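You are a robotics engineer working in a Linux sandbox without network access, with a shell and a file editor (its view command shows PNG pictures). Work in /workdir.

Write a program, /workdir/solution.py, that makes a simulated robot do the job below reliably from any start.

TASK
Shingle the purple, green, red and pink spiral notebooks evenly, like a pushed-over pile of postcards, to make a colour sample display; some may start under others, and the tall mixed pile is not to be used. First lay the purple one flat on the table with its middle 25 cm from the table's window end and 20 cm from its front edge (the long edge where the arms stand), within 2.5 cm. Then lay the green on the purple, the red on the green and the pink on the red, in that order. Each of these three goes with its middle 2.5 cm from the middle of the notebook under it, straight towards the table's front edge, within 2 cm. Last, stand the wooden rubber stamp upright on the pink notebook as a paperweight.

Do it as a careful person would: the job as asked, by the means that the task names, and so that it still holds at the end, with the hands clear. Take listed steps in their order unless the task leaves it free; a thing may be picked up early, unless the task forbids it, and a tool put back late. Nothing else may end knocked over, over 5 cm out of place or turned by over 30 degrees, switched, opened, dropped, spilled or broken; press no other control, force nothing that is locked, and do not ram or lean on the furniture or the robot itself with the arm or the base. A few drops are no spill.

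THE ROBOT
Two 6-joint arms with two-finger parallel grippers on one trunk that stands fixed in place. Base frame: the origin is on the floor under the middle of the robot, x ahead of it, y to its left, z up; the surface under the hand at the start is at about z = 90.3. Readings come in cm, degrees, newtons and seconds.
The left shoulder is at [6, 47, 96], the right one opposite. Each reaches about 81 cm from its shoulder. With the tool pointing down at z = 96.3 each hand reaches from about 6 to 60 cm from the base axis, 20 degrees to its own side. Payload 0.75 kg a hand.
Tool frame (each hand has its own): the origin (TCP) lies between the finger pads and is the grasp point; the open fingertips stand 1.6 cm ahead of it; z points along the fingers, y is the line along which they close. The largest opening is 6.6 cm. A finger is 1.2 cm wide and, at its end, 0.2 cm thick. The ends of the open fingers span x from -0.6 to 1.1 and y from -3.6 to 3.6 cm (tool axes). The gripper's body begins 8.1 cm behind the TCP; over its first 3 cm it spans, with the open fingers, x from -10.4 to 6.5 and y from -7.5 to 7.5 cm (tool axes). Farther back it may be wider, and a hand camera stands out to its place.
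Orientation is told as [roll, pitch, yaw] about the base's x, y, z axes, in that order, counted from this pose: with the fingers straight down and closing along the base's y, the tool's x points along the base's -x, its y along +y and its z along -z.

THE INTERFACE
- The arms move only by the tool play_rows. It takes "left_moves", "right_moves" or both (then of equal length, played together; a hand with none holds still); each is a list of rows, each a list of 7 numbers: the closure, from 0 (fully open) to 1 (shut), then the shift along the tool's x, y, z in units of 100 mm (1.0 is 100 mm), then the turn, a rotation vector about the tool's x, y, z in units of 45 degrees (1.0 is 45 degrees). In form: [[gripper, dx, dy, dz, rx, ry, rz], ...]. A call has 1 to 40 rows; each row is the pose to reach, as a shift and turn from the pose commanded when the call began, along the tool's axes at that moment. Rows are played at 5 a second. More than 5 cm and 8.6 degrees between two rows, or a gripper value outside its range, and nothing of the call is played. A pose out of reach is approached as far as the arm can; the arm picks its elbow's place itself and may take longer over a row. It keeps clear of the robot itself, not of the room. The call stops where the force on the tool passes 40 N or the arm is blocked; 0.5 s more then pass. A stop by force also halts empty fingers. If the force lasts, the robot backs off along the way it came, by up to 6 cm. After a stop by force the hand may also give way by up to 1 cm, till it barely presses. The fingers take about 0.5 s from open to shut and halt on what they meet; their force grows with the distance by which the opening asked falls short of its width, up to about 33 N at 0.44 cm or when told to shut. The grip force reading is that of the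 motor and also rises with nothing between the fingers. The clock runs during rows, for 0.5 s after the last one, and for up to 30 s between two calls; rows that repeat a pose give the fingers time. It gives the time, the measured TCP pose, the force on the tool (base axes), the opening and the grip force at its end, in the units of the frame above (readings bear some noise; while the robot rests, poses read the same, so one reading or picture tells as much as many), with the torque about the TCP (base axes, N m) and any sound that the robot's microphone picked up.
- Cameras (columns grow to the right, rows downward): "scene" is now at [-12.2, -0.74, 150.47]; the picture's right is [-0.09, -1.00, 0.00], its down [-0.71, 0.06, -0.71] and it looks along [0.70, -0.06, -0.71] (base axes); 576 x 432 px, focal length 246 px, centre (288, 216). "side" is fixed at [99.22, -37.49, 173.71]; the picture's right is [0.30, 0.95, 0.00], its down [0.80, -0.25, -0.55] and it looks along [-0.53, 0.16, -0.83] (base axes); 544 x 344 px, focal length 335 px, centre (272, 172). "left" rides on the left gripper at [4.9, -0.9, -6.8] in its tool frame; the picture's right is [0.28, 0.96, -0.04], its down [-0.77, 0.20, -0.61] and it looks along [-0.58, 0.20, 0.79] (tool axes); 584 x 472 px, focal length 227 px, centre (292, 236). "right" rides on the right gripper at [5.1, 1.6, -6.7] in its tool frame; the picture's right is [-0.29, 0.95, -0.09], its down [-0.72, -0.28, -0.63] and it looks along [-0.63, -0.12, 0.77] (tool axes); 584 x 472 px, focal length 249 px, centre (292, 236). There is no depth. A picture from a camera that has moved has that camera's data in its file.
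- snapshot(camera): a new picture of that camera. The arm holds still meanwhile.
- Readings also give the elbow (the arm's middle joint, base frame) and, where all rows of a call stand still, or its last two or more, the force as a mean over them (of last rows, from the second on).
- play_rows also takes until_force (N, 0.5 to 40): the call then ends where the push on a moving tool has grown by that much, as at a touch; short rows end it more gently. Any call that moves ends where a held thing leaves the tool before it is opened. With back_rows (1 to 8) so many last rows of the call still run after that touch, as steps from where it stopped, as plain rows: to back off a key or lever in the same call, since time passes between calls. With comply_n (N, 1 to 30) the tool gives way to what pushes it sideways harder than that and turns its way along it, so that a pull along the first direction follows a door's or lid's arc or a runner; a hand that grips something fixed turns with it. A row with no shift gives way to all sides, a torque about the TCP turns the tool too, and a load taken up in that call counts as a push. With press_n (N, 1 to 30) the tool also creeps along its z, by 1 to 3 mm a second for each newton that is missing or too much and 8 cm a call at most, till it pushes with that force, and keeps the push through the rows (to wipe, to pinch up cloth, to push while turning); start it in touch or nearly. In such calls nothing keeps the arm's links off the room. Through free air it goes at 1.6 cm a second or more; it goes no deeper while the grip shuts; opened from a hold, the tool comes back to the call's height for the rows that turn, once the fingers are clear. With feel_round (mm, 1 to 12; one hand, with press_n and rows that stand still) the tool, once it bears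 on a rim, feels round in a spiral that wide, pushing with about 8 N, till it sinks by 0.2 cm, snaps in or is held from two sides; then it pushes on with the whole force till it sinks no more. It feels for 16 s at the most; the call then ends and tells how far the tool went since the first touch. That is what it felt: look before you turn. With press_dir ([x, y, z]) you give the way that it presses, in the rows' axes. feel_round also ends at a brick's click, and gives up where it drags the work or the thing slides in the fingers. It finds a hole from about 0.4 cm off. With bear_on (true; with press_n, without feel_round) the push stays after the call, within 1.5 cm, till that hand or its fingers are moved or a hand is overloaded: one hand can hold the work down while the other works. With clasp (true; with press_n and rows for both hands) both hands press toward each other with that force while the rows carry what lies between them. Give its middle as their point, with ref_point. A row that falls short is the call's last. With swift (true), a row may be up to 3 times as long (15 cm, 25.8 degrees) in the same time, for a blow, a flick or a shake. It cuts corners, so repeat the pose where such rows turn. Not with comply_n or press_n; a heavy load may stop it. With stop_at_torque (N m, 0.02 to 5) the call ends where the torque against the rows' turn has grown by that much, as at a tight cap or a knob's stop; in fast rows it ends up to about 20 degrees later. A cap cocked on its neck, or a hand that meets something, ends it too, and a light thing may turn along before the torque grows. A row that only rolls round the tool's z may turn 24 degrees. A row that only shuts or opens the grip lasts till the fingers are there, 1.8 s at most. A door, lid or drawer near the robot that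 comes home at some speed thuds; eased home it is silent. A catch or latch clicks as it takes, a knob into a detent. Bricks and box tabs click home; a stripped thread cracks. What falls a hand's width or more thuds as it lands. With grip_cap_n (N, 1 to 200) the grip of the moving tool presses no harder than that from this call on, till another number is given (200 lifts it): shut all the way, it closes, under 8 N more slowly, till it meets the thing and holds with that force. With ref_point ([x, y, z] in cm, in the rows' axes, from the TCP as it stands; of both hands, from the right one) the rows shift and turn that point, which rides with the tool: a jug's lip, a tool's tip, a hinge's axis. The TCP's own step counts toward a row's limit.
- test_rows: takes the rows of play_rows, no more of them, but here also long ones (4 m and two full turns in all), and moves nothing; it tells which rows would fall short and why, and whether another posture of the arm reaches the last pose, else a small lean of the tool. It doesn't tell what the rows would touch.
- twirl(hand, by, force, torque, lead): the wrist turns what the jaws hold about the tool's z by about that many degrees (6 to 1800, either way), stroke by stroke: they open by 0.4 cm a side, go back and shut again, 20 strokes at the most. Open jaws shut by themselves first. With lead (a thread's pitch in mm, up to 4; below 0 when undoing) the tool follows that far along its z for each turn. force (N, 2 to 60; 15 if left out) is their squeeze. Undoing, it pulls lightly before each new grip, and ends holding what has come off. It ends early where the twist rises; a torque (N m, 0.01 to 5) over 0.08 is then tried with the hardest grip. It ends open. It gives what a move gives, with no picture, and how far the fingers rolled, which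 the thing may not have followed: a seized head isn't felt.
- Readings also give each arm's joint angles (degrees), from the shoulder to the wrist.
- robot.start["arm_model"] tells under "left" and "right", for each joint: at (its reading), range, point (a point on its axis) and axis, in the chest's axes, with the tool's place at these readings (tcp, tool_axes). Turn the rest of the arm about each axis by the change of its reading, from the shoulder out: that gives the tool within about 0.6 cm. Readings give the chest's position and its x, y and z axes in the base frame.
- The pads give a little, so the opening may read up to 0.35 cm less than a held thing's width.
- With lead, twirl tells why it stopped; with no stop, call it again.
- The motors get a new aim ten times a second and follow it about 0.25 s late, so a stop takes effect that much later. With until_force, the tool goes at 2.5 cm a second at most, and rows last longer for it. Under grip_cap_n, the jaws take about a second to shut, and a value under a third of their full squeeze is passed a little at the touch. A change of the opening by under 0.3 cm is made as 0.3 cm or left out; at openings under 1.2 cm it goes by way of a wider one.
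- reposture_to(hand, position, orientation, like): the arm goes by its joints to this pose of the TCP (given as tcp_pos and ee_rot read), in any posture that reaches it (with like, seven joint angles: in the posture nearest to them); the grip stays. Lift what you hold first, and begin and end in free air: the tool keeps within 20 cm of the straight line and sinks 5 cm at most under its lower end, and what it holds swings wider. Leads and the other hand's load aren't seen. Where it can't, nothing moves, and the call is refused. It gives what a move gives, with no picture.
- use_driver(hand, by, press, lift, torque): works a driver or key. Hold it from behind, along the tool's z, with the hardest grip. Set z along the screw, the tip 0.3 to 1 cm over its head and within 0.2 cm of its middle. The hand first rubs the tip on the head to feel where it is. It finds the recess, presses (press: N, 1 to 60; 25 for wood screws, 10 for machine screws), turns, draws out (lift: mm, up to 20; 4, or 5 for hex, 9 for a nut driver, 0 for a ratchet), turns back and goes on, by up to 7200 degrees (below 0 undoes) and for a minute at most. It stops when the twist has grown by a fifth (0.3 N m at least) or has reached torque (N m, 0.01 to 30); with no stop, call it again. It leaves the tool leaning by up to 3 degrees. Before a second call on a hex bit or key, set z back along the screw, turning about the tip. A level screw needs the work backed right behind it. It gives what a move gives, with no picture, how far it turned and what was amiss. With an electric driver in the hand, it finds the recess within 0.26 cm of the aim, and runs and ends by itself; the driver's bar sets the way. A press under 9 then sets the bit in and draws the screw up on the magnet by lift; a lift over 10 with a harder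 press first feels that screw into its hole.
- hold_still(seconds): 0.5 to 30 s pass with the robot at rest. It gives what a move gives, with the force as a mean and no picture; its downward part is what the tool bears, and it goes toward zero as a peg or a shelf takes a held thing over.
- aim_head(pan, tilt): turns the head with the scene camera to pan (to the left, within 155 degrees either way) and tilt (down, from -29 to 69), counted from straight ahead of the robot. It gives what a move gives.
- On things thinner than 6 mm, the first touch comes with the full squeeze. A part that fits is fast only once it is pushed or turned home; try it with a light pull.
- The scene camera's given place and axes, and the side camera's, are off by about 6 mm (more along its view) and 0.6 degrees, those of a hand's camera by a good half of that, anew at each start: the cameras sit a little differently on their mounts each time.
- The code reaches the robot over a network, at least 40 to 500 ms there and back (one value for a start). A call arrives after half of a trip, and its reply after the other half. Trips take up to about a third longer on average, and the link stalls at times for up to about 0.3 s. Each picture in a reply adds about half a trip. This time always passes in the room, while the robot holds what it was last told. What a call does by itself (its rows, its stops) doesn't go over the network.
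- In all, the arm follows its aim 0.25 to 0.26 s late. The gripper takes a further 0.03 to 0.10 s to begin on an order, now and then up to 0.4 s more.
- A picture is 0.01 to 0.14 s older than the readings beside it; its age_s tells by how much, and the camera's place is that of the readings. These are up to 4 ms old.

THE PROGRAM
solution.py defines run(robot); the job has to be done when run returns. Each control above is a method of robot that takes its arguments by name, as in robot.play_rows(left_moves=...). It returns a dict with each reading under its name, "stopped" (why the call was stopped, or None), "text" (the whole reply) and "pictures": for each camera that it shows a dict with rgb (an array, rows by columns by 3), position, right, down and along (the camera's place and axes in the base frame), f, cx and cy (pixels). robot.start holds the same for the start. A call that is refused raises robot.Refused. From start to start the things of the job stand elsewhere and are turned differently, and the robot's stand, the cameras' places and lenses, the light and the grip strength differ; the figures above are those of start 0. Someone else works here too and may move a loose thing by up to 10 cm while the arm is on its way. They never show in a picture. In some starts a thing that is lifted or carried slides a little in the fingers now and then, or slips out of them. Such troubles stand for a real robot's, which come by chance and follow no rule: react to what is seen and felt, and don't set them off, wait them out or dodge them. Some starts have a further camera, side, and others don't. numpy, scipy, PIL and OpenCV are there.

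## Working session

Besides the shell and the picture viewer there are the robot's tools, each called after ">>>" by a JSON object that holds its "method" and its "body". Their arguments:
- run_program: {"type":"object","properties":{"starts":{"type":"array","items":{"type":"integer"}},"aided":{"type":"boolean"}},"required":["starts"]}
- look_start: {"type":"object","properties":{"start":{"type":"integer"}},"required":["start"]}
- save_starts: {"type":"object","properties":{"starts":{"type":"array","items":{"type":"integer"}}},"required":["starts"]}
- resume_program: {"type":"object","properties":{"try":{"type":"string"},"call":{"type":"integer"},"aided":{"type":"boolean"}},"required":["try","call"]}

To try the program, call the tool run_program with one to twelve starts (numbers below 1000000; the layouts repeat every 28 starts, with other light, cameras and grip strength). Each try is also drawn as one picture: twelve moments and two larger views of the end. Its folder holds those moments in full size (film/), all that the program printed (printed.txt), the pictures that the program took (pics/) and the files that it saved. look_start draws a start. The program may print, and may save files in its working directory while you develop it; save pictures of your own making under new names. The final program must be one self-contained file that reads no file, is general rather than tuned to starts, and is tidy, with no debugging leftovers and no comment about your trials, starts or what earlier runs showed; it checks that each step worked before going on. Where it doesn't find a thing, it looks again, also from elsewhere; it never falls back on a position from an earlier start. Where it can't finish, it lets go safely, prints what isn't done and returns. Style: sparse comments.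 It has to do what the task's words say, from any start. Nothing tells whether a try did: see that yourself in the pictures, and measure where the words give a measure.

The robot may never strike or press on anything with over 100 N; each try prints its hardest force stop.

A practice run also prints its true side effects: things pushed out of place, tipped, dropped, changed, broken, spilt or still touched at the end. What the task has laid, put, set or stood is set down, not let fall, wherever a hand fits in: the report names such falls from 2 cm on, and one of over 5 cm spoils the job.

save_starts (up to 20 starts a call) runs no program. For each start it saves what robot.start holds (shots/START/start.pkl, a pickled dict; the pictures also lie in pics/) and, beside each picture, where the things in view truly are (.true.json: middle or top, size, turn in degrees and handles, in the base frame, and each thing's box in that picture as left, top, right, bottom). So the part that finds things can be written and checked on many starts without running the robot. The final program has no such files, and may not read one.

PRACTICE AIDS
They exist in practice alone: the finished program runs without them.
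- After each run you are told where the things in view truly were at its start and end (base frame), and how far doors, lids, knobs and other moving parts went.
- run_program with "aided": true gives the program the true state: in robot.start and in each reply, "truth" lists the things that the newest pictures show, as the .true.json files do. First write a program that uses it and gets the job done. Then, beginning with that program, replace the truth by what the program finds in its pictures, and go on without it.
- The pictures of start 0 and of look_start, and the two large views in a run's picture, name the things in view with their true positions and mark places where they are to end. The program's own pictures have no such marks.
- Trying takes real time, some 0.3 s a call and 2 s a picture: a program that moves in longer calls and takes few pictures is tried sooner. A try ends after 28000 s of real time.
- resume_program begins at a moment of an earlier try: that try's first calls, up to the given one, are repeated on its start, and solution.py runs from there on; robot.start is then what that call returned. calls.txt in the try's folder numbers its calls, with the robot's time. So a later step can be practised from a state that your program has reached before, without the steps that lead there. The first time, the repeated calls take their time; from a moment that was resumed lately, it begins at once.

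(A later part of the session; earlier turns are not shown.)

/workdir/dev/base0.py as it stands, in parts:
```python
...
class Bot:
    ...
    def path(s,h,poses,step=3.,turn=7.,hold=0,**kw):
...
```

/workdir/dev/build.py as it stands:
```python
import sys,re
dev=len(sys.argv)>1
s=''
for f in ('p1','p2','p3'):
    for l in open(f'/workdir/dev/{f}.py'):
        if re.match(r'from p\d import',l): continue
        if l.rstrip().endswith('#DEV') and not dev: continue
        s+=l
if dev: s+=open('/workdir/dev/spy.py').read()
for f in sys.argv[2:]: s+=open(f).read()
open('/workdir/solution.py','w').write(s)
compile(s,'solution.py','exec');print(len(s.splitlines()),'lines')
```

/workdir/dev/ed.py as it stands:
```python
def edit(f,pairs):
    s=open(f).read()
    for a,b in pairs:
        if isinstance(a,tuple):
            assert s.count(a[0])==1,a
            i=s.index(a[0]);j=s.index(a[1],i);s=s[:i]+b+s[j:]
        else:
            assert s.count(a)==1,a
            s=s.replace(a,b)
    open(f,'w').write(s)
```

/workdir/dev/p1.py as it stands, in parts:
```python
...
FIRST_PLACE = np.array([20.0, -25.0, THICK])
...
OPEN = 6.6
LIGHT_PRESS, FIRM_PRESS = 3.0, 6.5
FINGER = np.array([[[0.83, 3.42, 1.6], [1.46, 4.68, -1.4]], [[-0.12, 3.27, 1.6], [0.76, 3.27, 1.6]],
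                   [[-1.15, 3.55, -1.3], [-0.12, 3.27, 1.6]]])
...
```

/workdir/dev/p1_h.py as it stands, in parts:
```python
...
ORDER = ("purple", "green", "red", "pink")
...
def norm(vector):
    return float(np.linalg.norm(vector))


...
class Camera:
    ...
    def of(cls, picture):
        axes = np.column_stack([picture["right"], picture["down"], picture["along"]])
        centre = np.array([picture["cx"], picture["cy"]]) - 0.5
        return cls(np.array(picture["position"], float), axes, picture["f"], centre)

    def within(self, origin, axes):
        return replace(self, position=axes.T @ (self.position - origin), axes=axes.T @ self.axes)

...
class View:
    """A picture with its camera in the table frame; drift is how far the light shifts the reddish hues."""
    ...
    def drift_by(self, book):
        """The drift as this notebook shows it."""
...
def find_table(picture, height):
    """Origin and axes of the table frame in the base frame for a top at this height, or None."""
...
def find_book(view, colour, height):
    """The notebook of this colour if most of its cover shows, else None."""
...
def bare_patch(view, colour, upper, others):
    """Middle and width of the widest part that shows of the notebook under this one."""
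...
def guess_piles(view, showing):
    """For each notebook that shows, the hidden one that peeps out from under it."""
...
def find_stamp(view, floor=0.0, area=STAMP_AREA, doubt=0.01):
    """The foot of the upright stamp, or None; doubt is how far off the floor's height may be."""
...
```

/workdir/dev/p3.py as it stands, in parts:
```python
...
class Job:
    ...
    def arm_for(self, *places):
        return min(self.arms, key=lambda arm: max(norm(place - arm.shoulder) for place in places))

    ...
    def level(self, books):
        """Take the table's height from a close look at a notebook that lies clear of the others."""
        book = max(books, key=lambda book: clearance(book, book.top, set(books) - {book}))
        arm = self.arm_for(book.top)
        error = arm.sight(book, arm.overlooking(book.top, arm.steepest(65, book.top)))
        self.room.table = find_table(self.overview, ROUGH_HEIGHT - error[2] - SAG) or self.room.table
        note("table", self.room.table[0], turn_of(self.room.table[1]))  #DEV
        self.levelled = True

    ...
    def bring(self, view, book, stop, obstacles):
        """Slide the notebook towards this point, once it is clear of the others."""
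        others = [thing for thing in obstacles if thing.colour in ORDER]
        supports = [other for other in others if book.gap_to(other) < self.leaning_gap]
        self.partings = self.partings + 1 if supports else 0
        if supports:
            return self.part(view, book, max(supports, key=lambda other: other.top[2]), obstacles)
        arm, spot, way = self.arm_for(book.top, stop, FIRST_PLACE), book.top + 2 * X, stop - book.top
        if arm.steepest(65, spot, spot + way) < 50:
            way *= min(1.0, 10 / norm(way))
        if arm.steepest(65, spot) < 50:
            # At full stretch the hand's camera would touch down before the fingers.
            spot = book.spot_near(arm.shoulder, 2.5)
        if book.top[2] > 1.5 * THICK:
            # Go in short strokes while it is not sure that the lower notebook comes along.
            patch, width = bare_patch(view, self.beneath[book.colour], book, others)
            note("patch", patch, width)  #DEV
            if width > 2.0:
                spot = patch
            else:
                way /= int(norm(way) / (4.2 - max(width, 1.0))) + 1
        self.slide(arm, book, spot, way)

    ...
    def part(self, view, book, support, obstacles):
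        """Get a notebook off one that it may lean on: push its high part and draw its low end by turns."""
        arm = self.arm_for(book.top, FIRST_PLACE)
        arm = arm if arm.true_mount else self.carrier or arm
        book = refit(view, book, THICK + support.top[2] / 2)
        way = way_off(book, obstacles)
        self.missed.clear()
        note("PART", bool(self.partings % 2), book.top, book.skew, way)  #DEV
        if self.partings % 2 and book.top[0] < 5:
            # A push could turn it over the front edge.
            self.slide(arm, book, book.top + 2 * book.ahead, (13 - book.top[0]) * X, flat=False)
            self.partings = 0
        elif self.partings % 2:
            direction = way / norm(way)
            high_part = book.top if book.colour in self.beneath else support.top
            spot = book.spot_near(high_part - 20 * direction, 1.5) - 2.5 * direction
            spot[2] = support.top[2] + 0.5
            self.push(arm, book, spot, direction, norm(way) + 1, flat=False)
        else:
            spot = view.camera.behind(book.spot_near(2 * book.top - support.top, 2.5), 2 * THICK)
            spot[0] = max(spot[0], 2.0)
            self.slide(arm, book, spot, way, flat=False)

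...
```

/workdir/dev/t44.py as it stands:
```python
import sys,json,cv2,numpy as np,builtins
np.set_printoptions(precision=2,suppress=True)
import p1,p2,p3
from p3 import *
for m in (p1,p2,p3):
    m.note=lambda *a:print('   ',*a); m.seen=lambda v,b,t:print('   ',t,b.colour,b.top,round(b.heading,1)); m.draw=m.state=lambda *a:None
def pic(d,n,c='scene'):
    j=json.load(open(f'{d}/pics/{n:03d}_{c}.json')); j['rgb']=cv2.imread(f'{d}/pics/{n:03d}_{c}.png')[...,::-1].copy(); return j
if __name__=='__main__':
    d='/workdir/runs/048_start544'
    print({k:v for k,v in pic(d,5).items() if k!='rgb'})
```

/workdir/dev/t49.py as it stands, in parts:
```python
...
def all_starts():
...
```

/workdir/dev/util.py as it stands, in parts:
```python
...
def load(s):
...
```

```bash
cd /workdir/dev; python3 - <<'E'
from ed import edit
edit('p3.py',[('self.arm_for(book.top, stop, FIRST_PLACE), book.top + 2 * X','self.arm_for(book.top, stop), book.top + 2 * X'),
('''        arm = self.arm_for(book.top, FIRST_PLACE)
        arm = arm if''','''        arm = self.arm_for(book.top)
        arm = arm if''')])
edit('p1.py',[('3.0, 6.5\n','3.0, 7.0\n')])
E
for f in p1 p2 p3; do cp $f.py ${f}_h.py; done; python3 build.py dev; for d in ../runs/0[3-5]*/notes.txt; do s=$(echo $d | sed 's/.*start//; s/.notes.txt//'); grep -h "true frame" $d | tr -d '[]' | awk -v s=$s '{printf "%d:(%.0f,%.0f,%.0f)\n", s%28,$5,$6,$8}'; done | sort -n -u | tr '\n' ' '
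```

```text
1410 lines
0:(28,10,-1) 1:(25,16,2) 2:(24,17,-2) 3:(25,10,-2) 4:(32,13,-4) 5:(25,15,3) 6:(26,13,-2) 7:(32,35,-1) 8:(24,10,-1) 9:(24,12,-1) 10:(23,14,3) 11:(27,15,0) 12:(26,16,5) 13:(27,15,-4) 14:(27,17,1) 15:(22,19,4) 16:(24,13,3) 17:(27,19,3) 18:(17,19,6) 19:(28,14,-4) 20:(32,23,-7) 21:(17,21,4) 22:(23,18,0) 23:(30,9,0) 26:(23,15,2) 27:(23,16,6) 
```

>>> {"method": "save_starts", "body": {"starts": [4000,4001,4002,4003,4004,4005,4006,4007,4008,4009,4010,4011,4012,4013,4014,4015,4016,4017,4018,4019]}}

```text
shots/4000: start.pkl, pics/000_scene.true.json, pics/000_right.true.json, pics/000_left.true.json, pics/000_side.true.json
shots/4001: start.pkl, pics/000_scene.true.json, pics/000_right.true.json, pics/000_left.true.json, pics/000_side.true.json
shots/4002: start.pkl, pics/000_scene.true.json, pics/000_right.true.json, pics/000_left.true.json, pics/000_side.true.json
shots/4003: start.pkl, pics/000_scene.true.json, pics/000_right.true.json, pics/000_left.true.json, pics/000_side.true.json
shots/4004: start.pkl, pics/000_scene.true.json, pics/000_right.true.json, pics/000_left.true.json, pics/000_side.true.json
shots/4005: start.pkl, pics/000_scene.true.json, pics/000_right.true.json, pics/000_left.true.json, pics/000_side.true.json
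shots/4006: start.pkl, pics/000_scene.true.json, pics/000_right.true.json, pics/000_left.true.json, pics/000_side.true.json
shots/4007: start.pkl, pics/000_scene.true.json, pics/000_right.true.json, pics/000_left.true.json, pics/000_side.true.json
shots/4008: start.pkl, pics/000_scene.true.json, pics/000_right.true.json, pics/000_left.true.json, pics/000_side.true.json
shots/4009: start.pkl, pics/000_scene.true.json, pics/000_right.true.json, pics/000_left.true.json, pics/000_side.true.json
shots/4010: start.pkl, pics/000_scene.true.json, pics/000_right.true.json, pics/000_left.true.json, pics/000_side.true.json
shots/4011: start.pkl, pics/000_scene.true.json, pics/000_right.true.json, pics/000_left.true.json, pics/000_side.true.json
shots/4012: start.pkl, pics/000_scene.true.json, pics/000_right.true.json, pics/000_left.true.json, pics/000_side.true.json
shots/4013: start.pkl, pics/000_scene.true.json, pics/000_right.true.json, pics/000_left.true.json, pics/000_side.true.json
shots/4014: start.pkl, pics/000_scene.true.json, pics/000_right.true.json, pics/000_left.true.json, pics/000_side.true.json
shots/4015: start.pkl, pics/000_scene.true.json, pics/000_right.true.json, pics/000_left.true.json, pics/000_side.true.json
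shots/4016: start.pkl, pics/000_scene.true.json, pics/000_right.true.json, pics/000_left.true.json, pics/000_side.true.json
shots/4017: start.pkl, pics/000_scene.true.json, pics/000_right.true.json, pics/000_left.true.json, pics/000_side.true.json
shots/4018: start.pkl, pics/000_scene.true.json, pics/000_right.true.json, pics/000_left.true.json, pics/000_side.true.json
shots/4019: start.pkl, pics/000_scene.true.json, pics/000_right.true.json, pics/000_left.true.json, pics/000_side.true.json
```

>>> {"method": "save_starts", "body": {"starts": [4020,4021,4022,4023,4024,4025,4026,4027,4028,4029,4030,4031,4032,4033,4034,4035,4036,4037,4038,4039]}}

```text
shots/4020: start.pkl, pics/000_scene.true.json, pics/000_right.true.json, pics/000_left.true.json, pics/000_side.true.json
shots/4021: start.pkl, pics/000_scene.true.json, pics/000_right.true.json, pics/000_left.true.json, pics/000_side.true.json
shots/4022: start.pkl, pics/000_scene.true.json, pics/000_right.true.json, pics/000_left.true.json, pics/000_side.true.json
shots/4023: start.pkl, pics/000_scene.true.json, pics/000_right.true.json, pics/000_left.true.json, pics/000_side.true.json
shots/4024: start.pkl, pics/000_scene.true.json, pics/000_right.true.json, pics/000_left.true.json, pics/000_side.true.json
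shots/4025: start.pkl, pics/000_scene.true.json, pics/000_right.true.json, pics/000_left.true.json, pics/000_side.true.json
shots/4026: start.pkl, pics/000_scene.true.json, pics/000_right.true.json, pics/000_left.true.json, pics/000_side.true.json
shots/4027: start.pkl, pics/000_scene.true.json, pics/000_right.true.json, pics/000_left.true.json, pics/000_side.true.json
shots/4028: start.pkl, pics/000_scene.true.json, pics/000_right.true.json, pics/000_left.true.json, pics/000_side.true.json
shots/4029: start.pkl, pics/000_scene.true.json, pics/000_right.true.json, pics/000_left.true.json, pics/000_side.true.json
shots/4030: start.pkl, pics/000_scene.true.json, pics/000_right.true.json, pics/000_left.true.json, pics/000_side.true.json
shots/4031: start.pkl, pics/000_scene.true.json, pics/000_right.true.json, pics/000_left.true.json, pics/000_side.true.json
shots/4032: start.pkl, pics/000_scene.true.json, pics/000_right.true.json, pics/000_left.true.json, pics/000_side.true.json
shots/4033: start.pkl, pics/000_scene.true.json, pics/000_right.true.json, pics/000_left.true.json, pics/000_side.true.json
shots/4034: start.pkl, pics/000_scene.true.json, pics/000_right.true.json, pics/000_left.true.json, pics/000_side.true.json
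shots/4035: start.pkl, pics/000_scene.true.json, pics/000_right.true.json, pics/000_left.true.json, pics/000_side.true.json
shots/4036: start.pkl, pics/000_scene.true.json, pics/000_right.true.json, pics/000_left.true.json, pics/000_side.true.json
shots/4037: start.pkl, pics/000_scene.true.json, pics/000_right.true.json, pics/000_left.true.json, pics/000_side.true.json
shots/4038: start.pkl, pics/000_scene.true.json, pics/000_right.true.json, pics/000_left.true.json, pics/000_side.true.json
shots/4039: start.pkl, pics/000_scene.true.json, pics/000_right.true.json, pics/000_left.true.json, pics/000_side.true.json
```

```bash
cd /workdir/dev; cat > t50.py <<'E'
from t49 import *
from multiprocessing import Pool
cv2.setNumThreads(1)
def one(a):
    s,(d,n)=a; p=pic(d,n); t=find_table(p,90); out=[]
    if not t: return s,n,['no table'],{}
    v=View(p['rgb'],Camera.of(p).within(*t)); b=find_book(v,'red',.8); v.drift=v.drift_by(b) if b else 0
    B={};m={'drift':v.drift}
    for c in ORDER:
        b=find_book(v,c,1.6); m[c]=find_book.score
        if b: B[c]=b
    if set(B)!={'red','purple'}: out.append(f'shows {list(B)}')
    elif guess_piles(v,B)!={'purple':'green','red':'pink'}: out.append('piles')
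    for u,l in ('purple','green'),('red','pink'):
        if u in B:
            pa,w=bare_patch(v,l,B[u],B.values()); m['w'+l]=w
            if w>2 or w<.5: out.append(f'{l} strip {w:.1f}')
            for c in ORDER:
                if c not in(u,l) and (u,c)!=('red','purple'):
                    w=bare_patch(v,c,B[u],B.values())[1]; m['false']=max(w,m.get('false',0))
                    if w>.9: out.append(f'false {c} by {u} {w:.1f}')
    f=find_stamp(v); m['stamp']=find_stamp.score
    if n==0 and os.path.exists(f'{d}/pics/000_scene.true.json'):
        T=json.load(open(f'{d}/pics/000_scene.true.json')); T=T if isinstance(T,list) else T.get('things',T)
        st=[x for x in T if x['name']=='rubber stamp']
        if st and (f is None or norm((t[0]+t[1]@f-st[0]['centre'])[:2])>4): out.append('stamp')
    elif f is None: out.append('no stamp')
    return s,n,out,m
if __name__=='__main__':
    with Pool(8) as P: R=P.map(one,list(all_starts().items()))
    print(len(R)); print(*[r[:3] for r in R if r[2]])
    for k in ('drift',*ORDER,'wgreen','wpink','false','stamp'):
        for n in (5,0): print(k,n,np.percentile([r[3][k] for r in R if k in r[3] and r[1]==n],[0,3,50,97,100]),end='  ')
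        print()
E
OMP_NUM_THREADS=1 python3 t50.py
```

```text
182
(0, 5, ['green strip 0.0']) (1, 5, ['green strip 0.0']) (10, 5, ['green strip 0.0']) (1013, 0, ['green strip 0.0']) (11, 5, ['green strip 0.0']) (115, 0, ['green strip 0.0']) (12, 5, ['green strip 0.0']) (13, 5, ['green strip 0.0']) (14, 5, ['green strip 0.0']) (144, 0, ['green strip 0.0']) (15, 5, ['green strip 0.0']) (16, 5, ['green strip 0.0']) (17, 5, ['green strip 0.0']) (19, 5, ['green strip 0.0']) (2, 5, ['green strip 0.0']) (20, 5, ['green strip 0.0']) (2022, 0, ['green strip 0.0']) (22, 5, ['green strip 0.4']) (23, 5, ['green strip 0.0']) (24, 5, ['green strip 0.0']) (25, 5, ['green strip 0.0']) (26, 5, ['green strip 0.4']) (27, 5, ['green strip 0.4']) (28, 0, ['green strip 0.0']) (3, 5, ['green strip 0.0']) (3001, 0, ['green strip 0.0']) (3002, 0, ['green strip 0.0']) (3003, 0, ['green strip 0.0', 'stamp']) (3005, 0, ['green strip 0.0']) (3006, 0, ['green strip 0.0']) (3007, 0, ['green strip 0.0', 'stamp']) (3008, 0, ['green strip 0.0']) (3009, 0, ['green strip 0.0']) (3010, 0, ['green strip 0.0']) (3011, 0, ['green strip 0.0']) (3012, 0, ['green strip 0.0']) (3013, 0, ['green strip 0.4', 'stamp']) (3015, 0, ['green strip 0.0']) (3016, 0, ['green strip 0.0']) (3017, 0, ['green strip 0.0']) (3018, 0, ['green strip 0.0']) (3019, 0, ['green strip 0.0']) (3020, 0, ['green strip 0.0']) (3031, 0, ['green strip 0.0', 'stamp']) (4, 5, ['green strip 0.0']) (4000, 0, ['green strip 0.0']) (4001, 0, ['green strip 0.0', 'stamp']) (4002, 0, ['green strip 0.0']) (4003, 0, ['green strip 0.4']) (4004, 0, ['green strip 0.0']) (40040, 0, ['green strip 0.0']) (4005, 0, ['green strip 0.0']) (4006, 0, ['green strip 0.0', 'stamp']) (4007, 0, ['green strip 0.0']) (4008, 0, ['green strip 0.0']) (4009, 0, ['green strip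 0.0', 'stamp']) (4010, 0, ['green strip 0.0']) (4011, 0, ['green strip 0.0']) (4012, 0, ['green strip 0.0']) (4013, 0, ['green strip 0.0']) (4014, 0, ['green strip 0.0']) (4015, 0, ['green strip 0.0']) (4016, 0, ['green strip 0.0']) (4017, 0, ['green strip 0.0', 'stamp']) (4018, 0, ['green strip 0.0']) (4019, 0, ['green strip 0.0']) (4020, 0, ['green strip 0.0']) (4021, 0, ['green strip 0.0']) (4022, 0, ['green strip 0.0', 'stamp']) (4023, 0, ['green strip 0.0']) (4024, 0, ['green strip 0.0', 'stamp']) (4025, 0, ['green strip 0.0', 'stamp']) (4026, 0, ['green strip 0.0', 'stamp']) (4027, 0, ['green strip 0.0']) (4028, 0, ['green strip 0.0']) (4029, 0, ['green strip 0.0', 'stamp']) (4030, 0, ['green strip 0.0']) (4031, 0, ['green strip 0.0']) (4032, 0, ['green strip 0.0']) (4033, 0, ['green strip 0.0']) (4034, 0, ['green strip 0.0']) (4035, 0, ['green strip 0.0']) (4036, 0, ['green strip 0.0']) (4037, 0, ['green strip 0.0', 'stamp']) (4038, 0, ['green strip 0.0']) (4039, 0, ['green strip 0.0']) (5, 5, ['green strip 0.4']) (50049, 0, ['green strip 0.0']) (57, 0, ['green strip 0.0']) (6, 5, ['green strip 0.0']) (600058, 0, ['green strip 0.4', 'stamp']) (7, 5, ['green strip 0.0']) (700067, 0, ['green strip 0.0']) (8, 5, ['green strip 0.0']) (86, 0, ['green strip 0.0', 'stamp']) (9, 5, ['green strip 0.0']) (32, 5, ['green strip 0.0']) (37, 5, ['green strip 0.0']) (48, 5, ['green strip 0.0']) (53, 5, ['green strip 0.0']) (61, 5, ['green strip 0.0']) (101, 5, ['green strip 0.0']) (88, 5, ['green strip 0.0']) (201, 5, ['green strip 0.0']) (202, 5, ['green strip 0.0']) (203, 5, ['green strip 0.0']) (206, 5, ['green strip 0.0']) (504, 5, ['green strip 0.0']) (505, 5, ['green strip 0.0']) (506, 5, ['green strip 0.4']) (507, 5, ['green strip 0.0']) (508, 5, ['green strip 0.0']) (509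, 5, ['green strip 0.0']) (510, 5, ['green strip 0.0']) (511, 5, ['green strip 0.0']) (512, 5, ['green strip 0.0']) (514, 5, ['green strip 0.4']) (515, 5, ['green strip 0.0']) (516, 5, ['green strip 0.0']) (517, 5, ['green strip 0.4']) (518, 5, ['green strip 0.0']) (519, 5, ['green strip 0.4']) (520, 5, ['green strip 0.0']) (521, 5, ['green strip 0.0']) (523, 5, ['green strip 0.0']) (524, 5, ['green strip 0.0']) (526, 5, ['green strip 0.0']) (527, 5, ['green strip 0.0']) (528, 5, ['green strip 0.0']) (529, 5, ['green strip 0.0']) (530, 5, ['green strip 0.0']) (531, 5, ['green strip 0.0']) (532, 5, ['green strip 0.0']) (533, 5, ['green strip 0.0']) (534, 5, ['green strip 0.0']) (535, 5, ['green strip 0.0']) (50, 5, ['green strip 0.4']) (78, 5, ['green strip 0.0']) (700, 5, ['green strip 0.0']) (701, 5, ['green strip 0.0']) (702, 5, ['green strip 0.0']) (703, 5, ['green strip 0.4']) (704, 5, ['green strip 0.0']) (705, 5, ['green strip 0.0']) (706, 5, ['green strip 0.0']) (707, 5, ['green strip 0.0']) (708, 5, ['green strip 0.0']) (709, 5, ['green strip 0.4']) (710, 5, ['green strip 0.0']) (711, 5, ['green strip 0.0']) (544, 5, ['green strip 0.0']) (545, 5, ['green strip 0.0']) (546, 5, ['green strip 0.0']) (547, 5, ['green strip 0.4']) (548, 5, ['green strip 0.0']) (549, 5, ['green strip 0.0']) (551, 5, ['green strip 0.0']) (552, 5, ['green strip 0.0']) (553, 5, ['green strip 0.0']) (554, 5, ['green strip 0.0']) (555, 5, ['green strip 0.0']) (712, 5, ['green strip 0.0']) (713, 5, ['green strip 0.0']) (714, 5, ['green strip 0.0']) (715, 5, ['green strip 0.0']) (716, 5, ['green strip 0.0']) (717, 5, ['green strip 0.0']) (718, 5, ['green strip 0.0']) (719, 5, ['green strip 0.0']) (720, 5, ['green strip 0.4'])
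drift 5 [-8.38 -6.88 -0.19  6.02  8.18]  drift 0 [-8.32 -5.98  0.62  7.63  8.68]  
purple 5 [0.76 0.81 0.86 0.91 0.91]  purple 0 [0.65 0.8  0.86 0.9  0.91]  
green 5 [0.   0.   0.   0.03 0.08]  green 0 [0.   0.   0.   0.01 0.01]  
red 5 [0.78 0.79 0.82 0.89 0.9 ]  red 0 [0.67 0.78 0.83 0.87 0.89]  
pink 5 [0.35 0.42 0.46 0.5  0.53]  pink 0 [0.18 0.4  0.45 0.49 0.49]  
wgreen 5 [0.  0.  0.  0.8 0.8]  wgreen 0 [0.   0.   0.   0.4  0.57]  
wpink 5 [0.8  0.8  1.2  1.2  1.44]  wpink 0 [0.8 0.8 1.2 1.2 1.6]  
false 5 [0.4 0.4 0.4 0.8 0.8]  false 0 [0.4 0.4 0.4 0.8 0.8]  
stamp 5 [0.7  0.96 0.99 1.   1.  ]  stamp 0 [0.02 0.13 0.98 1.   1.  ]  
```

```bash
cd /workdir/dev; wc -l p1.py p2.py p3.py; grep -n "def guess_piles" -A40 p3.py; grep -n "def strip\|def .*strip" p1.py p3.py
```

```text
  484 p1.py
  246 p2.py
  607 p3.py
 1337 total
```

```bash
cd /workdir/dev; cat p1.py
```

```text
"""Shingle four spiral notebooks and stand the rubber stamp on top.

The notebooks are wider than the jaws, so each is slid over the table's front edge,
pinched by its faces and let down on the display from the lower finger.

Lengths are in cm, angles in degrees and forces in N. The table frame has its origin on the top at
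the front corner of the window end, x away from the front edge, y to the left and z up.
"""
from contextlib import contextmanager, suppress
from dataclasses import dataclass, replace
from functools import cached_property
from itertools import takewhile

import cv2
import numpy as np
from scipy import ndimage
from scipy.optimize import least_squares
from scipy.spatial.transform import Rotation

X, Y, Z = np.eye(3)

ORDER = ("purple", "green", "red", "pink")
LENGTH, WIDTH, THICK = 12.4, 8.0, 0.8
FIRST_PLACE = np.array([20.0, -25.0, THICK])
SHINGLE_STEP = np.array([-2.5, 0.0, THICK])
BRINK, TOUCHING = 2.6, 0.7
FRONT = np.arange(-58.0, -9.0, 0.2)
MOST_STEPS, MOST_SETBACKS = 70, 9

COVER = (-6.0, 6.0, 3.7)
LABEL = (-4.65, -2.58, 2.33)
HUES = {"purple": (258, 335), "violet": (258, 304), "pink": (308, 344), "red": (344, 373),
        "green": (105, 178), "wood": (15, 46)}
USUAL_HUE = {"pink": 332.5, "red": 353.5}
ROUGH_HEIGHT, TABLE_THICK = 90.0, 2.2
BOOK_AREA, STAMP_AREA, CELL = (-10.0, 56.0, -62.0, 8.0), (1.5, 56.0, -62.0, -1.5), 0.34

KNOB_HEIGHT, KNOB_RADIUS = 6.3, 1.42
NECK_HEIGHT, NECK_RADIUS = 3.9, 0.62

DOWN = np.diag([-1.0, 1.0, -1.0])
FINGERTIP = np.array([0.3, 0.0, 1.6])
WRIST, SAG = 20.0, 0.3
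OPEN = 6.6
LIGHT_PRESS, FIRM_PRESS = 3.0, 7.0
FINGER = np.array([[[0.83, 3.42, 1.6], [1.46, 4.68, -1.4]], [[-0.12, 3.27, 1.6], [0.76, 3.27, 1.6]],
                   [[-1.15, 3.55, -1.3], [-0.12, 3.27, 1.6]]])
FINGER_EDGES = np.concatenate([FINGER, FINGER[:, ::-1] * [1, -1, 1]])


class Trouble(Exception):
    """A step did not work out."""


class Lost(Trouble):
    """A thing is not where it was."""


def turn(vector):
    return Rotation.from_rotvec(vector, degrees=True).as_matrix()


def turn_of(matrix):
    return Rotation.from_matrix(matrix).as_rotvec(degrees=True)


def norm(vector):
    return float(np.linalg.norm(vector))


def wrap(angle, period=360.0):
    return (angle + period / 2) % period - period / 2


def square(middle, half):
    return middle[0] - half, middle[0] + half, middle[1] - half, middle[1] + half


def grid(area, height, cell):
    x, y = np.mgrid[area[0]:area[1]:cell, area[2]:area[3]:cell]
    return np.dstack([x, y, np.full_like(x, height)])


def peak(points, score):
    return points.reshape(-1, 3)[score.argmax()]


def box_edges(near, far, half):
    corners = np.array([[far, half, 0], [far, -half, 0], [near, -half, 0], [near, half, 0]])
    return np.stack([corners, np.roll(corners, -1, axis=0)], axis=1)


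@dataclass(frozen=True, eq=False)
class Camera:
    position: np.ndarray
    axes: np.ndarray
    focal: float
    centre: np.ndarray

    @classmethod
    def of(cls, picture):
        axes = np.column_stack([picture["right"], picture["down"], picture["along"]])
        centre = np.array([picture["cx"], picture["cy"]]) - 0.5
        return cls(np.array(picture["position"], float), axes, picture["f"], centre)

    def within(self, origin, axes):
        return replace(self, position=axes.T @ (self.position - origin), axes=axes.T @ self.axes)

    def carried(self, origin, axes):
        return replace(self, position=origin + axes @ self.position, axes=axes @ self.axes)

    def project(self, points):
        local = (points - self.position) @ self.axes
        return local[..., :2] / np.maximum(local[..., 2:], 0.5) * self.focal + self.centre

    def sample(self, image, points):
        return cv2.remap(image, self.project(points).astype(np.float32), None, cv2.INTER_LINEAR)

    def behind(self, point, height):
        """The point at this height on the same line of sight."""
        ray = point - self.position
        return point + ray * (height - point[..., 2:]) / ray[..., 2:]


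class View:
    """A picture with its camera in the table frame; drift is how far the light shifts the reddish hues."""

    def __init__(self, rgb, camera, drift=0.0):
        self.rgb = cv2.GaussianBlur(np.asarray(rgb, np.float32), (0, 0), 0.6)
        self.camera, self.drift = camera, drift

    @cached_property
    def white(self):
        table = self.camera.sample(self.rgb, grid((1, 66, -66, -1), 0.0, 0.5)).reshape(-1, 3)
        table = table[table.min(axis=1) > np.maximum(0.55 * table.max(axis=1), 25)]
        if len(table) < 50:
            return np.percentile(self.rgb, 85, axis=(0, 1)).astype(np.float32) + 1
        table = table[table[:, 1] > 0.6 * np.percentile(table[:, 1], 80)]
        unclipped = table[table.max(axis=1) < 250]
        if len(unclipped) > 0.03 * len(table):
            table = unclipped
        return np.median(table, axis=0)

    @cached_property
    def brightness(self):
        return (self.rgb / self.white).max(axis=2)

    @cached_property
    def paleness(self):
        saturation = self.hue_and_chroma[1] / (self.brightness + 0.01)
        return np.clip((0.4 - saturation) / 0.2, 0, 1)

    @cached_property
    def hue_and_chroma(self):
        balanced = self.rgb / self.white
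        # Burnt-out parts of the table have lost the colour cast.
        chroma = np.minimum(np.ptp(balanced, axis=2), 2 * np.ptp(self.rgb, axis=2) / self.white.mean())
        return cv2.cvtColor(balanced, cv2.COLOR_RGB2HSV)[..., 0], chroma

    def drift_by(self, book):
        """The drift as this notebook shows it."""
        if book.colour not in USUAL_HUE:
            return self.drift
        hue, chroma = self.hue_and_chroma
        corners = self.camera.project(book.edges()[:4, 0]).astype(np.int32)
        inside = cv2.fillConvexPoly(np.zeros_like(hue), corners, 1.0)
        drifts = wrap(hue[inside * chroma > 0.25] - USUAL_HUE[book.colour])
        drifts = drifts[abs(drifts - self.drift) < 15]
        return float(np.median(drifts)) if len(drifts) > 50 else self.drift

    def tint(self, colour):
        hue, chroma = self.hue_and_chroma
        low, high = HUES[colour]
        drift = 0.0 if colour in ("green", "wood") else self.drift
        outside = np.abs(wrap(hue - drift - (low + high) / 2)) - (high - low) / 2
        return np.clip(0.5 - outside / 6, 0, 1) * chroma

    def mask(self, colour):
        return np.clip((self.tint(colour) - 0.07) / 0.12, 0, 1)


def normals_of(segments):
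    along = segments[:, 1] - segments[:, 0]
    return along[:, ::-1] * [1, -1] / (np.linalg.norm(along, axis=1, keepdims=True) + 1e-9)


def find_steps(image, segments, reach, least, count):
    """Where the image falls most steeply across each segment, and whether it falls enough."""
    along = np.linspace(0.1, 0.9, count)[:, None]
    bases = segments[:, None, 0] * (1 - along) + segments[:, None, 1] * along
    across = np.arange(-1.5 * reach - 2, 1.5 * reach + 2.1, 0.25)
    lines = bases[:, :, None] + across[:, None] * normals_of(segments)[:, None, None]
    values = ndimage.map_coordinates(image, [lines[..., 1], lines[..., 0]], order=1, mode="nearest")
    blur = 4 * max(0.8, reach / 6)
    fall = -2.5 * blur * ndimage.gaussian_filter1d(values, blur, order=1, mode="nearest")
    fall[..., np.abs(across) > reach] = 0
    best = fall.argmax(axis=2)
    points = np.take_along_axis(lines, best[..., None, None], axis=2)[:, :, 0]
    inside = ((points > 3) & (points < np.array(image.shape[::-1]) - 4)).all(axis=2)
    return points, inside & (fall.max(axis=2) > least) & (np.abs(across[best]) < reach - 0.2)


def fit_edges(outline, spread, stages, count=20, guess=0.0):
    """Fit the parameters of outline(), which gives pixel segments, to edges in images.

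    Returns the parameters and the share of each segment that lies on an edge.
    """
    spread = np.array(spread, float)
    found = np.zeros(len(spread)) + guess

    def gaps(parameters):
        segments = outline(parameters)
        return np.einsum("ijk,ik->ij", points - segments[:, None, 0], normals_of(segments))

    for image, reach, least in stages:
        points, seen = find_steps(image, outline(found), reach, least, count)
        scale = max(0.5, reach / 6)
        found = least_squares(lambda p: np.append(gaps(p)[seen] / scale, p / spread), found,
                              loss="cauchy", x_scale=spread, max_nfev=25).x
    return found, (seen & (np.abs(gaps(found)) < 1.2)).mean(axis=1)


@dataclass(frozen=True, eq=False)
class Book:
    """A notebook: the middle of its cover, and the heading from its label to its other end."""
    colour: str
    top: np.ndarray
    heading: float
    labelled: bool
    slope: float = 0.0

    @property
    def skew(self):
        return wrap(self.heading, 180.0)

    @property
    def askew(self):
        return abs(self.skew) > 15

    @property
    def ahead(self):
        return turn(self.skew * Z) @ X

    @property
    def near_edge(self):
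        return self.top - self.ahead * LENGTH / 2

    @property
    def wrist_place(self):
        return self.near_edge - WRIST * self.ahead

    @property
    def brink(self):
        """How near the front edge the middle must lie for a finger to get underneath."""
        return np.interp(abs(self.skew), [65, 90], [BRINK, 1.2])

    @property
    def axes(self):
        return turn(self.slope * Y) @ turn(self.heading * Z)

    def edges(self):
        boxes = [box_edges(*COVER)] + [box_edges(*LABEL)[:, ::-1]] * self.labelled
        return self.top + np.concatenate(boxes) @ self.axes.T

    def shifted(self, by, heading=0.0):
        return replace(self, top=self.top + by, heading=self.heading + heading)

    def squared_at(self, top):
        return self.shifted(top - self.top, -self.skew)

    def gap_to(self, other):
        """The gap between the two notebooks, seen from above; below zero where they overlap."""
        sides = np.vstack([self.axes.T[:2], other.axes.T[:2]])
        reach = (abs(sides @ self.axes) + abs(sides @ other.axes)) @ [LENGTH / 2, WIDTH / 2, 0]
        return (abs((self.top - other.top) @ sides.T) - reach).max(axis=-1)

    def spot_near(self, point, inset):
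        half = np.array([LENGTH / 2 - inset, WIDTH / 2 - inset, 0])
        return self.top + self.axes @ np.clip((point - self.top) @ self.axes, -half, half)

    def beyond_rim(self, points):
        local = abs((points - self.top) @ self.axes)
        return np.maximum(local[..., 0] - LENGTH / 2, local[..., 1] - WIDTH / 2)


def find_table(picture, height):
    """Origin and axes of the table frame in the base frame for a top at this height, or None."""
    camera = Camera.of(picture)
    grey = cv2.GaussianBlur(np.asarray(picture["rgb"], np.float32).mean(axis=2), (0, 0), 0.6)
    points = grid((5.0, 95.0, -45.0, 65.0), height, 0.5)
    grey = np.minimum(grey / np.float32(np.percentile(camera.sample(grey, points), 85) + 1e-3), 0.7)

    def corner(yaw):
        top = camera.sample(grey, points @ turn(yaw * Z).T)
        ahead = ndimage.gaussian_filter1d(top, 1.5, axis=0, order=1)
        aside = -ndimage.gaussian_filter1d(top, 1.5, axis=1, order=1)
        score = np.minimum(ndimage.uniform_filter1d(ahead, 81, axis=1, origin=40, mode="constant"),
                           ndimage.uniform_filter1d(aside, 61, axis=0, origin=-30, mode="constant"))
        return score.max(), yaw, turn(yaw * Z) @ (peak(points, score) + 1.5 * X)

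    _, yaw, origin = max((corner(yaw) for yaw in np.arange(-20.0, 20.1, 1.0)), key=lambda c: c[0])
    # The head looks at the front face, so the outline there is the underside's edge.
    edges = np.array([[[0, -60, -TABLE_THICK], [0, 0, -TABLE_THICK]], [[0, 0, 0], [55, 0, 0]]])

    def frame(p):
        return origin + [p[0], p[1], 0], turn((yaw + p[2]) * Z)

    def outline(p):
        return camera.within(*frame(p)).project(np.stack([edges[0], edges[1] @ turn(p[3] * Z)]))

    found, share = fit_edges(outline, (3, 3, 3, 2), [(grey, 6, 0.1), (grey, 3, 0.1)], count=50)
    return frame(found) if share.min() > 0.35 else None


PATTERN_GRID = grid((-8.5, 8.51, -8.5, 8.51), 0.0, CELL)


def cover_pattern(heading):
    """Weights over a notebook's plain half, labelled half, label and surroundings."""
    along, across, _ = np.moveaxis(PATTERN_GRID @ turn(heading * Z), 2, 0)

    def inside(box, margin=0.0):
        return (along > box[0] - margin) & (along < box[1] + margin) & (abs(across) < box[2] + margin)

    cover = inside(COVER) & ~inside(LABEL, 0.2)
    parts = cover & (along > 0), cover & (along < -1), inside(LABEL, -0.2), inside(COVER, 1.0) & ~inside(COVER)
    return [(part / part.sum()).astype(np.float32) for part in parts]


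def mean_under(image, weights):
    return cv2.filter2D(image, -1, weights, borderType=cv2.BORDER_CONSTANT)


def find_book(view, colour, height):
    """The notebook of this colour if most of its cover shows, else None."""
    points = grid(BOOK_AREA, height, CELL)
    own, violet = (view.camera.sample(view.mask(name), points) for name in (colour, "violet"))
    pale = view.camera.sample(view.paleness, points)
    # The purple cover is half violet and half nearly pink.
    near_half = 0.2 * own + 0.8 * violet if colour == "purple" else own - violet
    foreign = own + 8 * violet if colour == "pink" else own
    best, book = 0.58, None
    find_book.score = 0  #DEV
    for heading in range(0, 360, 9):
        far, near, label, around = cover_pattern(heading)
        blank, stained = mean_under(pale, label), mean_under((1 - own) * (1 - pale), label)
        filled = 0.4 * mean_under(own, far) + 0.6 * mean_under(near_half, near)
        score = filled * (0.9 + 0.1 * blank - 0.3 * stained) - 0.3 * mean_under(foreign, around)
        find_book.score = max(find_book.score, score.max())  #DEV
        if score.max() > best:
            labelled = bool(blank.flat[score.argmax()] > 0.5)
            find_book.blank = blank.flat[score.argmax()]  #DEV
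            best, book = score.max(), Book(colour, peak(points, score), float(heading), labelled)
    return book and track_book(view, book)


def track_book(view, book):
    """The notebook's place in the head's view, from a near guess; None if it is not there."""
    def outline(p):
        moved = book.shifted([p[0], p[1], 0], p[2])
        return view.camera.project(moved.top + (1 + p[3]) * (moved.edges() - moved.top))

    tint, spread = view.tint(book.colour), (2, 2, 10, 0.01)
    found, _ = fit_edges(lambda p: outline(p)[:4], spread, [(tint, 7, 0.05), (tint, 4, 0.05)])
    found, share = fit_edges(outline, spread, [(tint, 3.5, 0.05), (tint, 2.5, 0.05)], guess=found)
    track_book.share = share  #DEV
    fits = max(share.mean(), share[:4].mean()) > 0.45 and abs(found[3]) < 0.2
    return book.shifted([found[0], found[1], 0], found[2]) if fits else None


def edge_shares(view, book):
    """How much of an end and of a side of the notebook shows just where it is expected."""
    _, seen = find_steps(view.tint(book.colour), view.camera.project(book.edges()[:4]), 3, 0.05, 20)
    note("shares", book.colour, seen.mean(axis=1))  #DEV
    return seen.mean(axis=1).reshape(2, 2).max(axis=0)


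def lies_there(view, book):
    return edge_shares(view, book).min() > 0.4


def end_shows(view, book):
    return edge_shares(view, book)[0] > 0.75


def refit(view, book, height):
    book = replace(book, top=view.camera.behind(book.top, height))
    return track_book(view, book) or book


def bare_patch(view, colour, upper, others):
    """Middle and width of the widest part that shows of the notebook under this one."""
    cell = 0.2
    points = grid(square(upper.top, 15), upper.top[2], cell)
    beyond = upper.beyond_rim(points)
    tint = view.camera.sample(view.tint(colour), points)
    for book in upper, *others:
        tint *= book.beyond_rim(view.camera.behind(points, book.top[2])) > 0
    # A narrow strip looks faint, but a wide one that is faint is only a cast on the table.
    faint = 0.06 + np.minimum(ndimage.uniform_filter(tint, 15), 0.12)
    bare = tint > np.maximum(0.4 * ndimage.maximum_filter(tint, 15), faint)
    depth = ndimage.distance_transform_edt(bare, cell)
    depth[beyond > 1.5 * depth + 1] = 0
    middle = peak(points, ndimage.gaussian_filter(depth, 4))
    return view.camera.behind(middle, upper.top[2] - THICK), 2 * depth.max()


def guess_piles(view, showing):
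    """For each notebook that shows, the hidden one that peeps out from under it."""
    beneath = {}
    for colour in ORDER:
        uppers = [book for book in showing.values() if book.colour not in beneath]
        if uppers and colour not in showing:
            upper = max(uppers, key=lambda book: bare_patch(view, colour, book, showing.values())[1])
            beneath[upper.colour] = colour
    return beneath


def mount_by_fingers(view, mount):
    """A hand camera's true place in the tool frame, from the outline of the open fingers."""
    def shifted(p):
        return replace(mount, position=mount.position + p)

    dark = 1 - np.minimum(view.brightness, 0.7)
    found, share = fit_edges(lambda p: shifted(p).project(FINGER_EDGES), (0.3, 0.3, 0.3),
                             [(dark, reach, 0.08) for reach in (28, 12, 4)], count=12)
    mount_by_fingers.info = found, share  #DEV
    return shifted(found) if min(share[:3].mean(), share[3:].mean()) > 0.6 else None


def error_by_book(view, pose, book):
    """Shift and turn from this pose to the true one, by the hand's view of a known notebook, or None."""
    view.drift = view.drift_by(book)
    mount = view.camera.within(pose.position, pose.axes)
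    edges, spread = book.edges(), (1, 1, 1, 3, 3, 3)
    tint, mask = view.tint(book.colour), view.mask(book.colour)

    def outline(p):
        return mount.carried(pose.position + p[:3], turn(p[3:]) @ pose.axes).project(edges)

    shifts = grid(square((0, 0), 7), 0.0, 0.5).reshape(-1, 1, 3) @ view.camera.axes.T
    far, near, label, around = cover_pattern(book.heading)
    weights = far + near - around - 0.3 * book.labelled * label
    score = view.camera.sample(2 * mask - 1, book.top + PATTERN_GRID.reshape(-1, 3) - shifts) @ weights.ravel()
    stages = [(mask, reach, 0.3) for reach in (30, 16, 7)] + [(tint, reach, 0.06) for reach in (4, 2.5)]
    found, share = fit_edges(outline, spread, stages, guess=np.r_[peak(shifts, score), 0, 0, 0])
    error_by_book.coarse = peak(shifts, score)  #DEV
    error_by_book.info = found, share, edges, mount.carried(pose.position + found[:3], turn(found[3:]) @ pose.axes)  #DEV
    # The spiral may hide one edge.
    return found if np.sort(share)[1:].mean() > 0.65 else None


def handle_edges(foot, eye):
    """The outline of the stamp's neck and knob as seen from this point."""
    neck, knob = foot + NECK_HEIGHT * Z, foot + KNOB_HEIGHT * Z
    right = np.cross(knob - eye, Z)
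    up = np.cross(right, knob - eye)
    right, up = right / norm(right), up / norm(up)
    arc = [knob + KNOB_RADIUS * (np.sin(a) * right + np.cos(a) * up) for a in np.radians(np.linspace(-108, 108, 10))]
    points = np.array([neck - NECK_RADIUS * right, *arc, neck + NECK_RADIUS * right])
    return np.stack([points[:-1], points[1:]], axis=1)


def find_stamp(view, floor=0.0, area=STAMP_AREA, doubt=0.01):
    """The foot of the upright stamp, or None; doubt is how far off the floor's height may be."""
    points, wood = grid(area, floor, 0.25), view.mask("wood")

    def at(height):
        return view.camera.sample(wood, points + height * Z)

    knob = at(KNOB_HEIGHT)
    handle = np.mean([at(height) for height in np.linspace(2.0, KNOB_HEIGHT + 1.0, 8)], axis=0)
    score = handle - 0.4 * (np.roll(knob, 12, axis=1) + np.roll(knob, -12, axis=1) + at(KNOB_HEIGHT + 2.6))
    score = ndimage.gaussian_filter(score, 1.2)
    find_stamp.score = score.max()  #DEV
    if score.max() < 0.5:
        return None
    foot = peak(points, score)
    edges = handle_edges(foot, view.camera.position)
    size = view.camera.focal / norm(foot + KNOB_HEIGHT * Z - view.camera.position)
    found, share = fit_edges(lambda p: view.camera.project(edges + p), (1.5, 1.5, doubt),
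                             [(view.tint("wood"), max(2.5, part * size), 0.04) for part in (0.6, 0.3, 0.1)], count=4)
    find_stamp.info = found, share.mean(), view.camera.project(edges + found)  #DEV
    return foot + found
```

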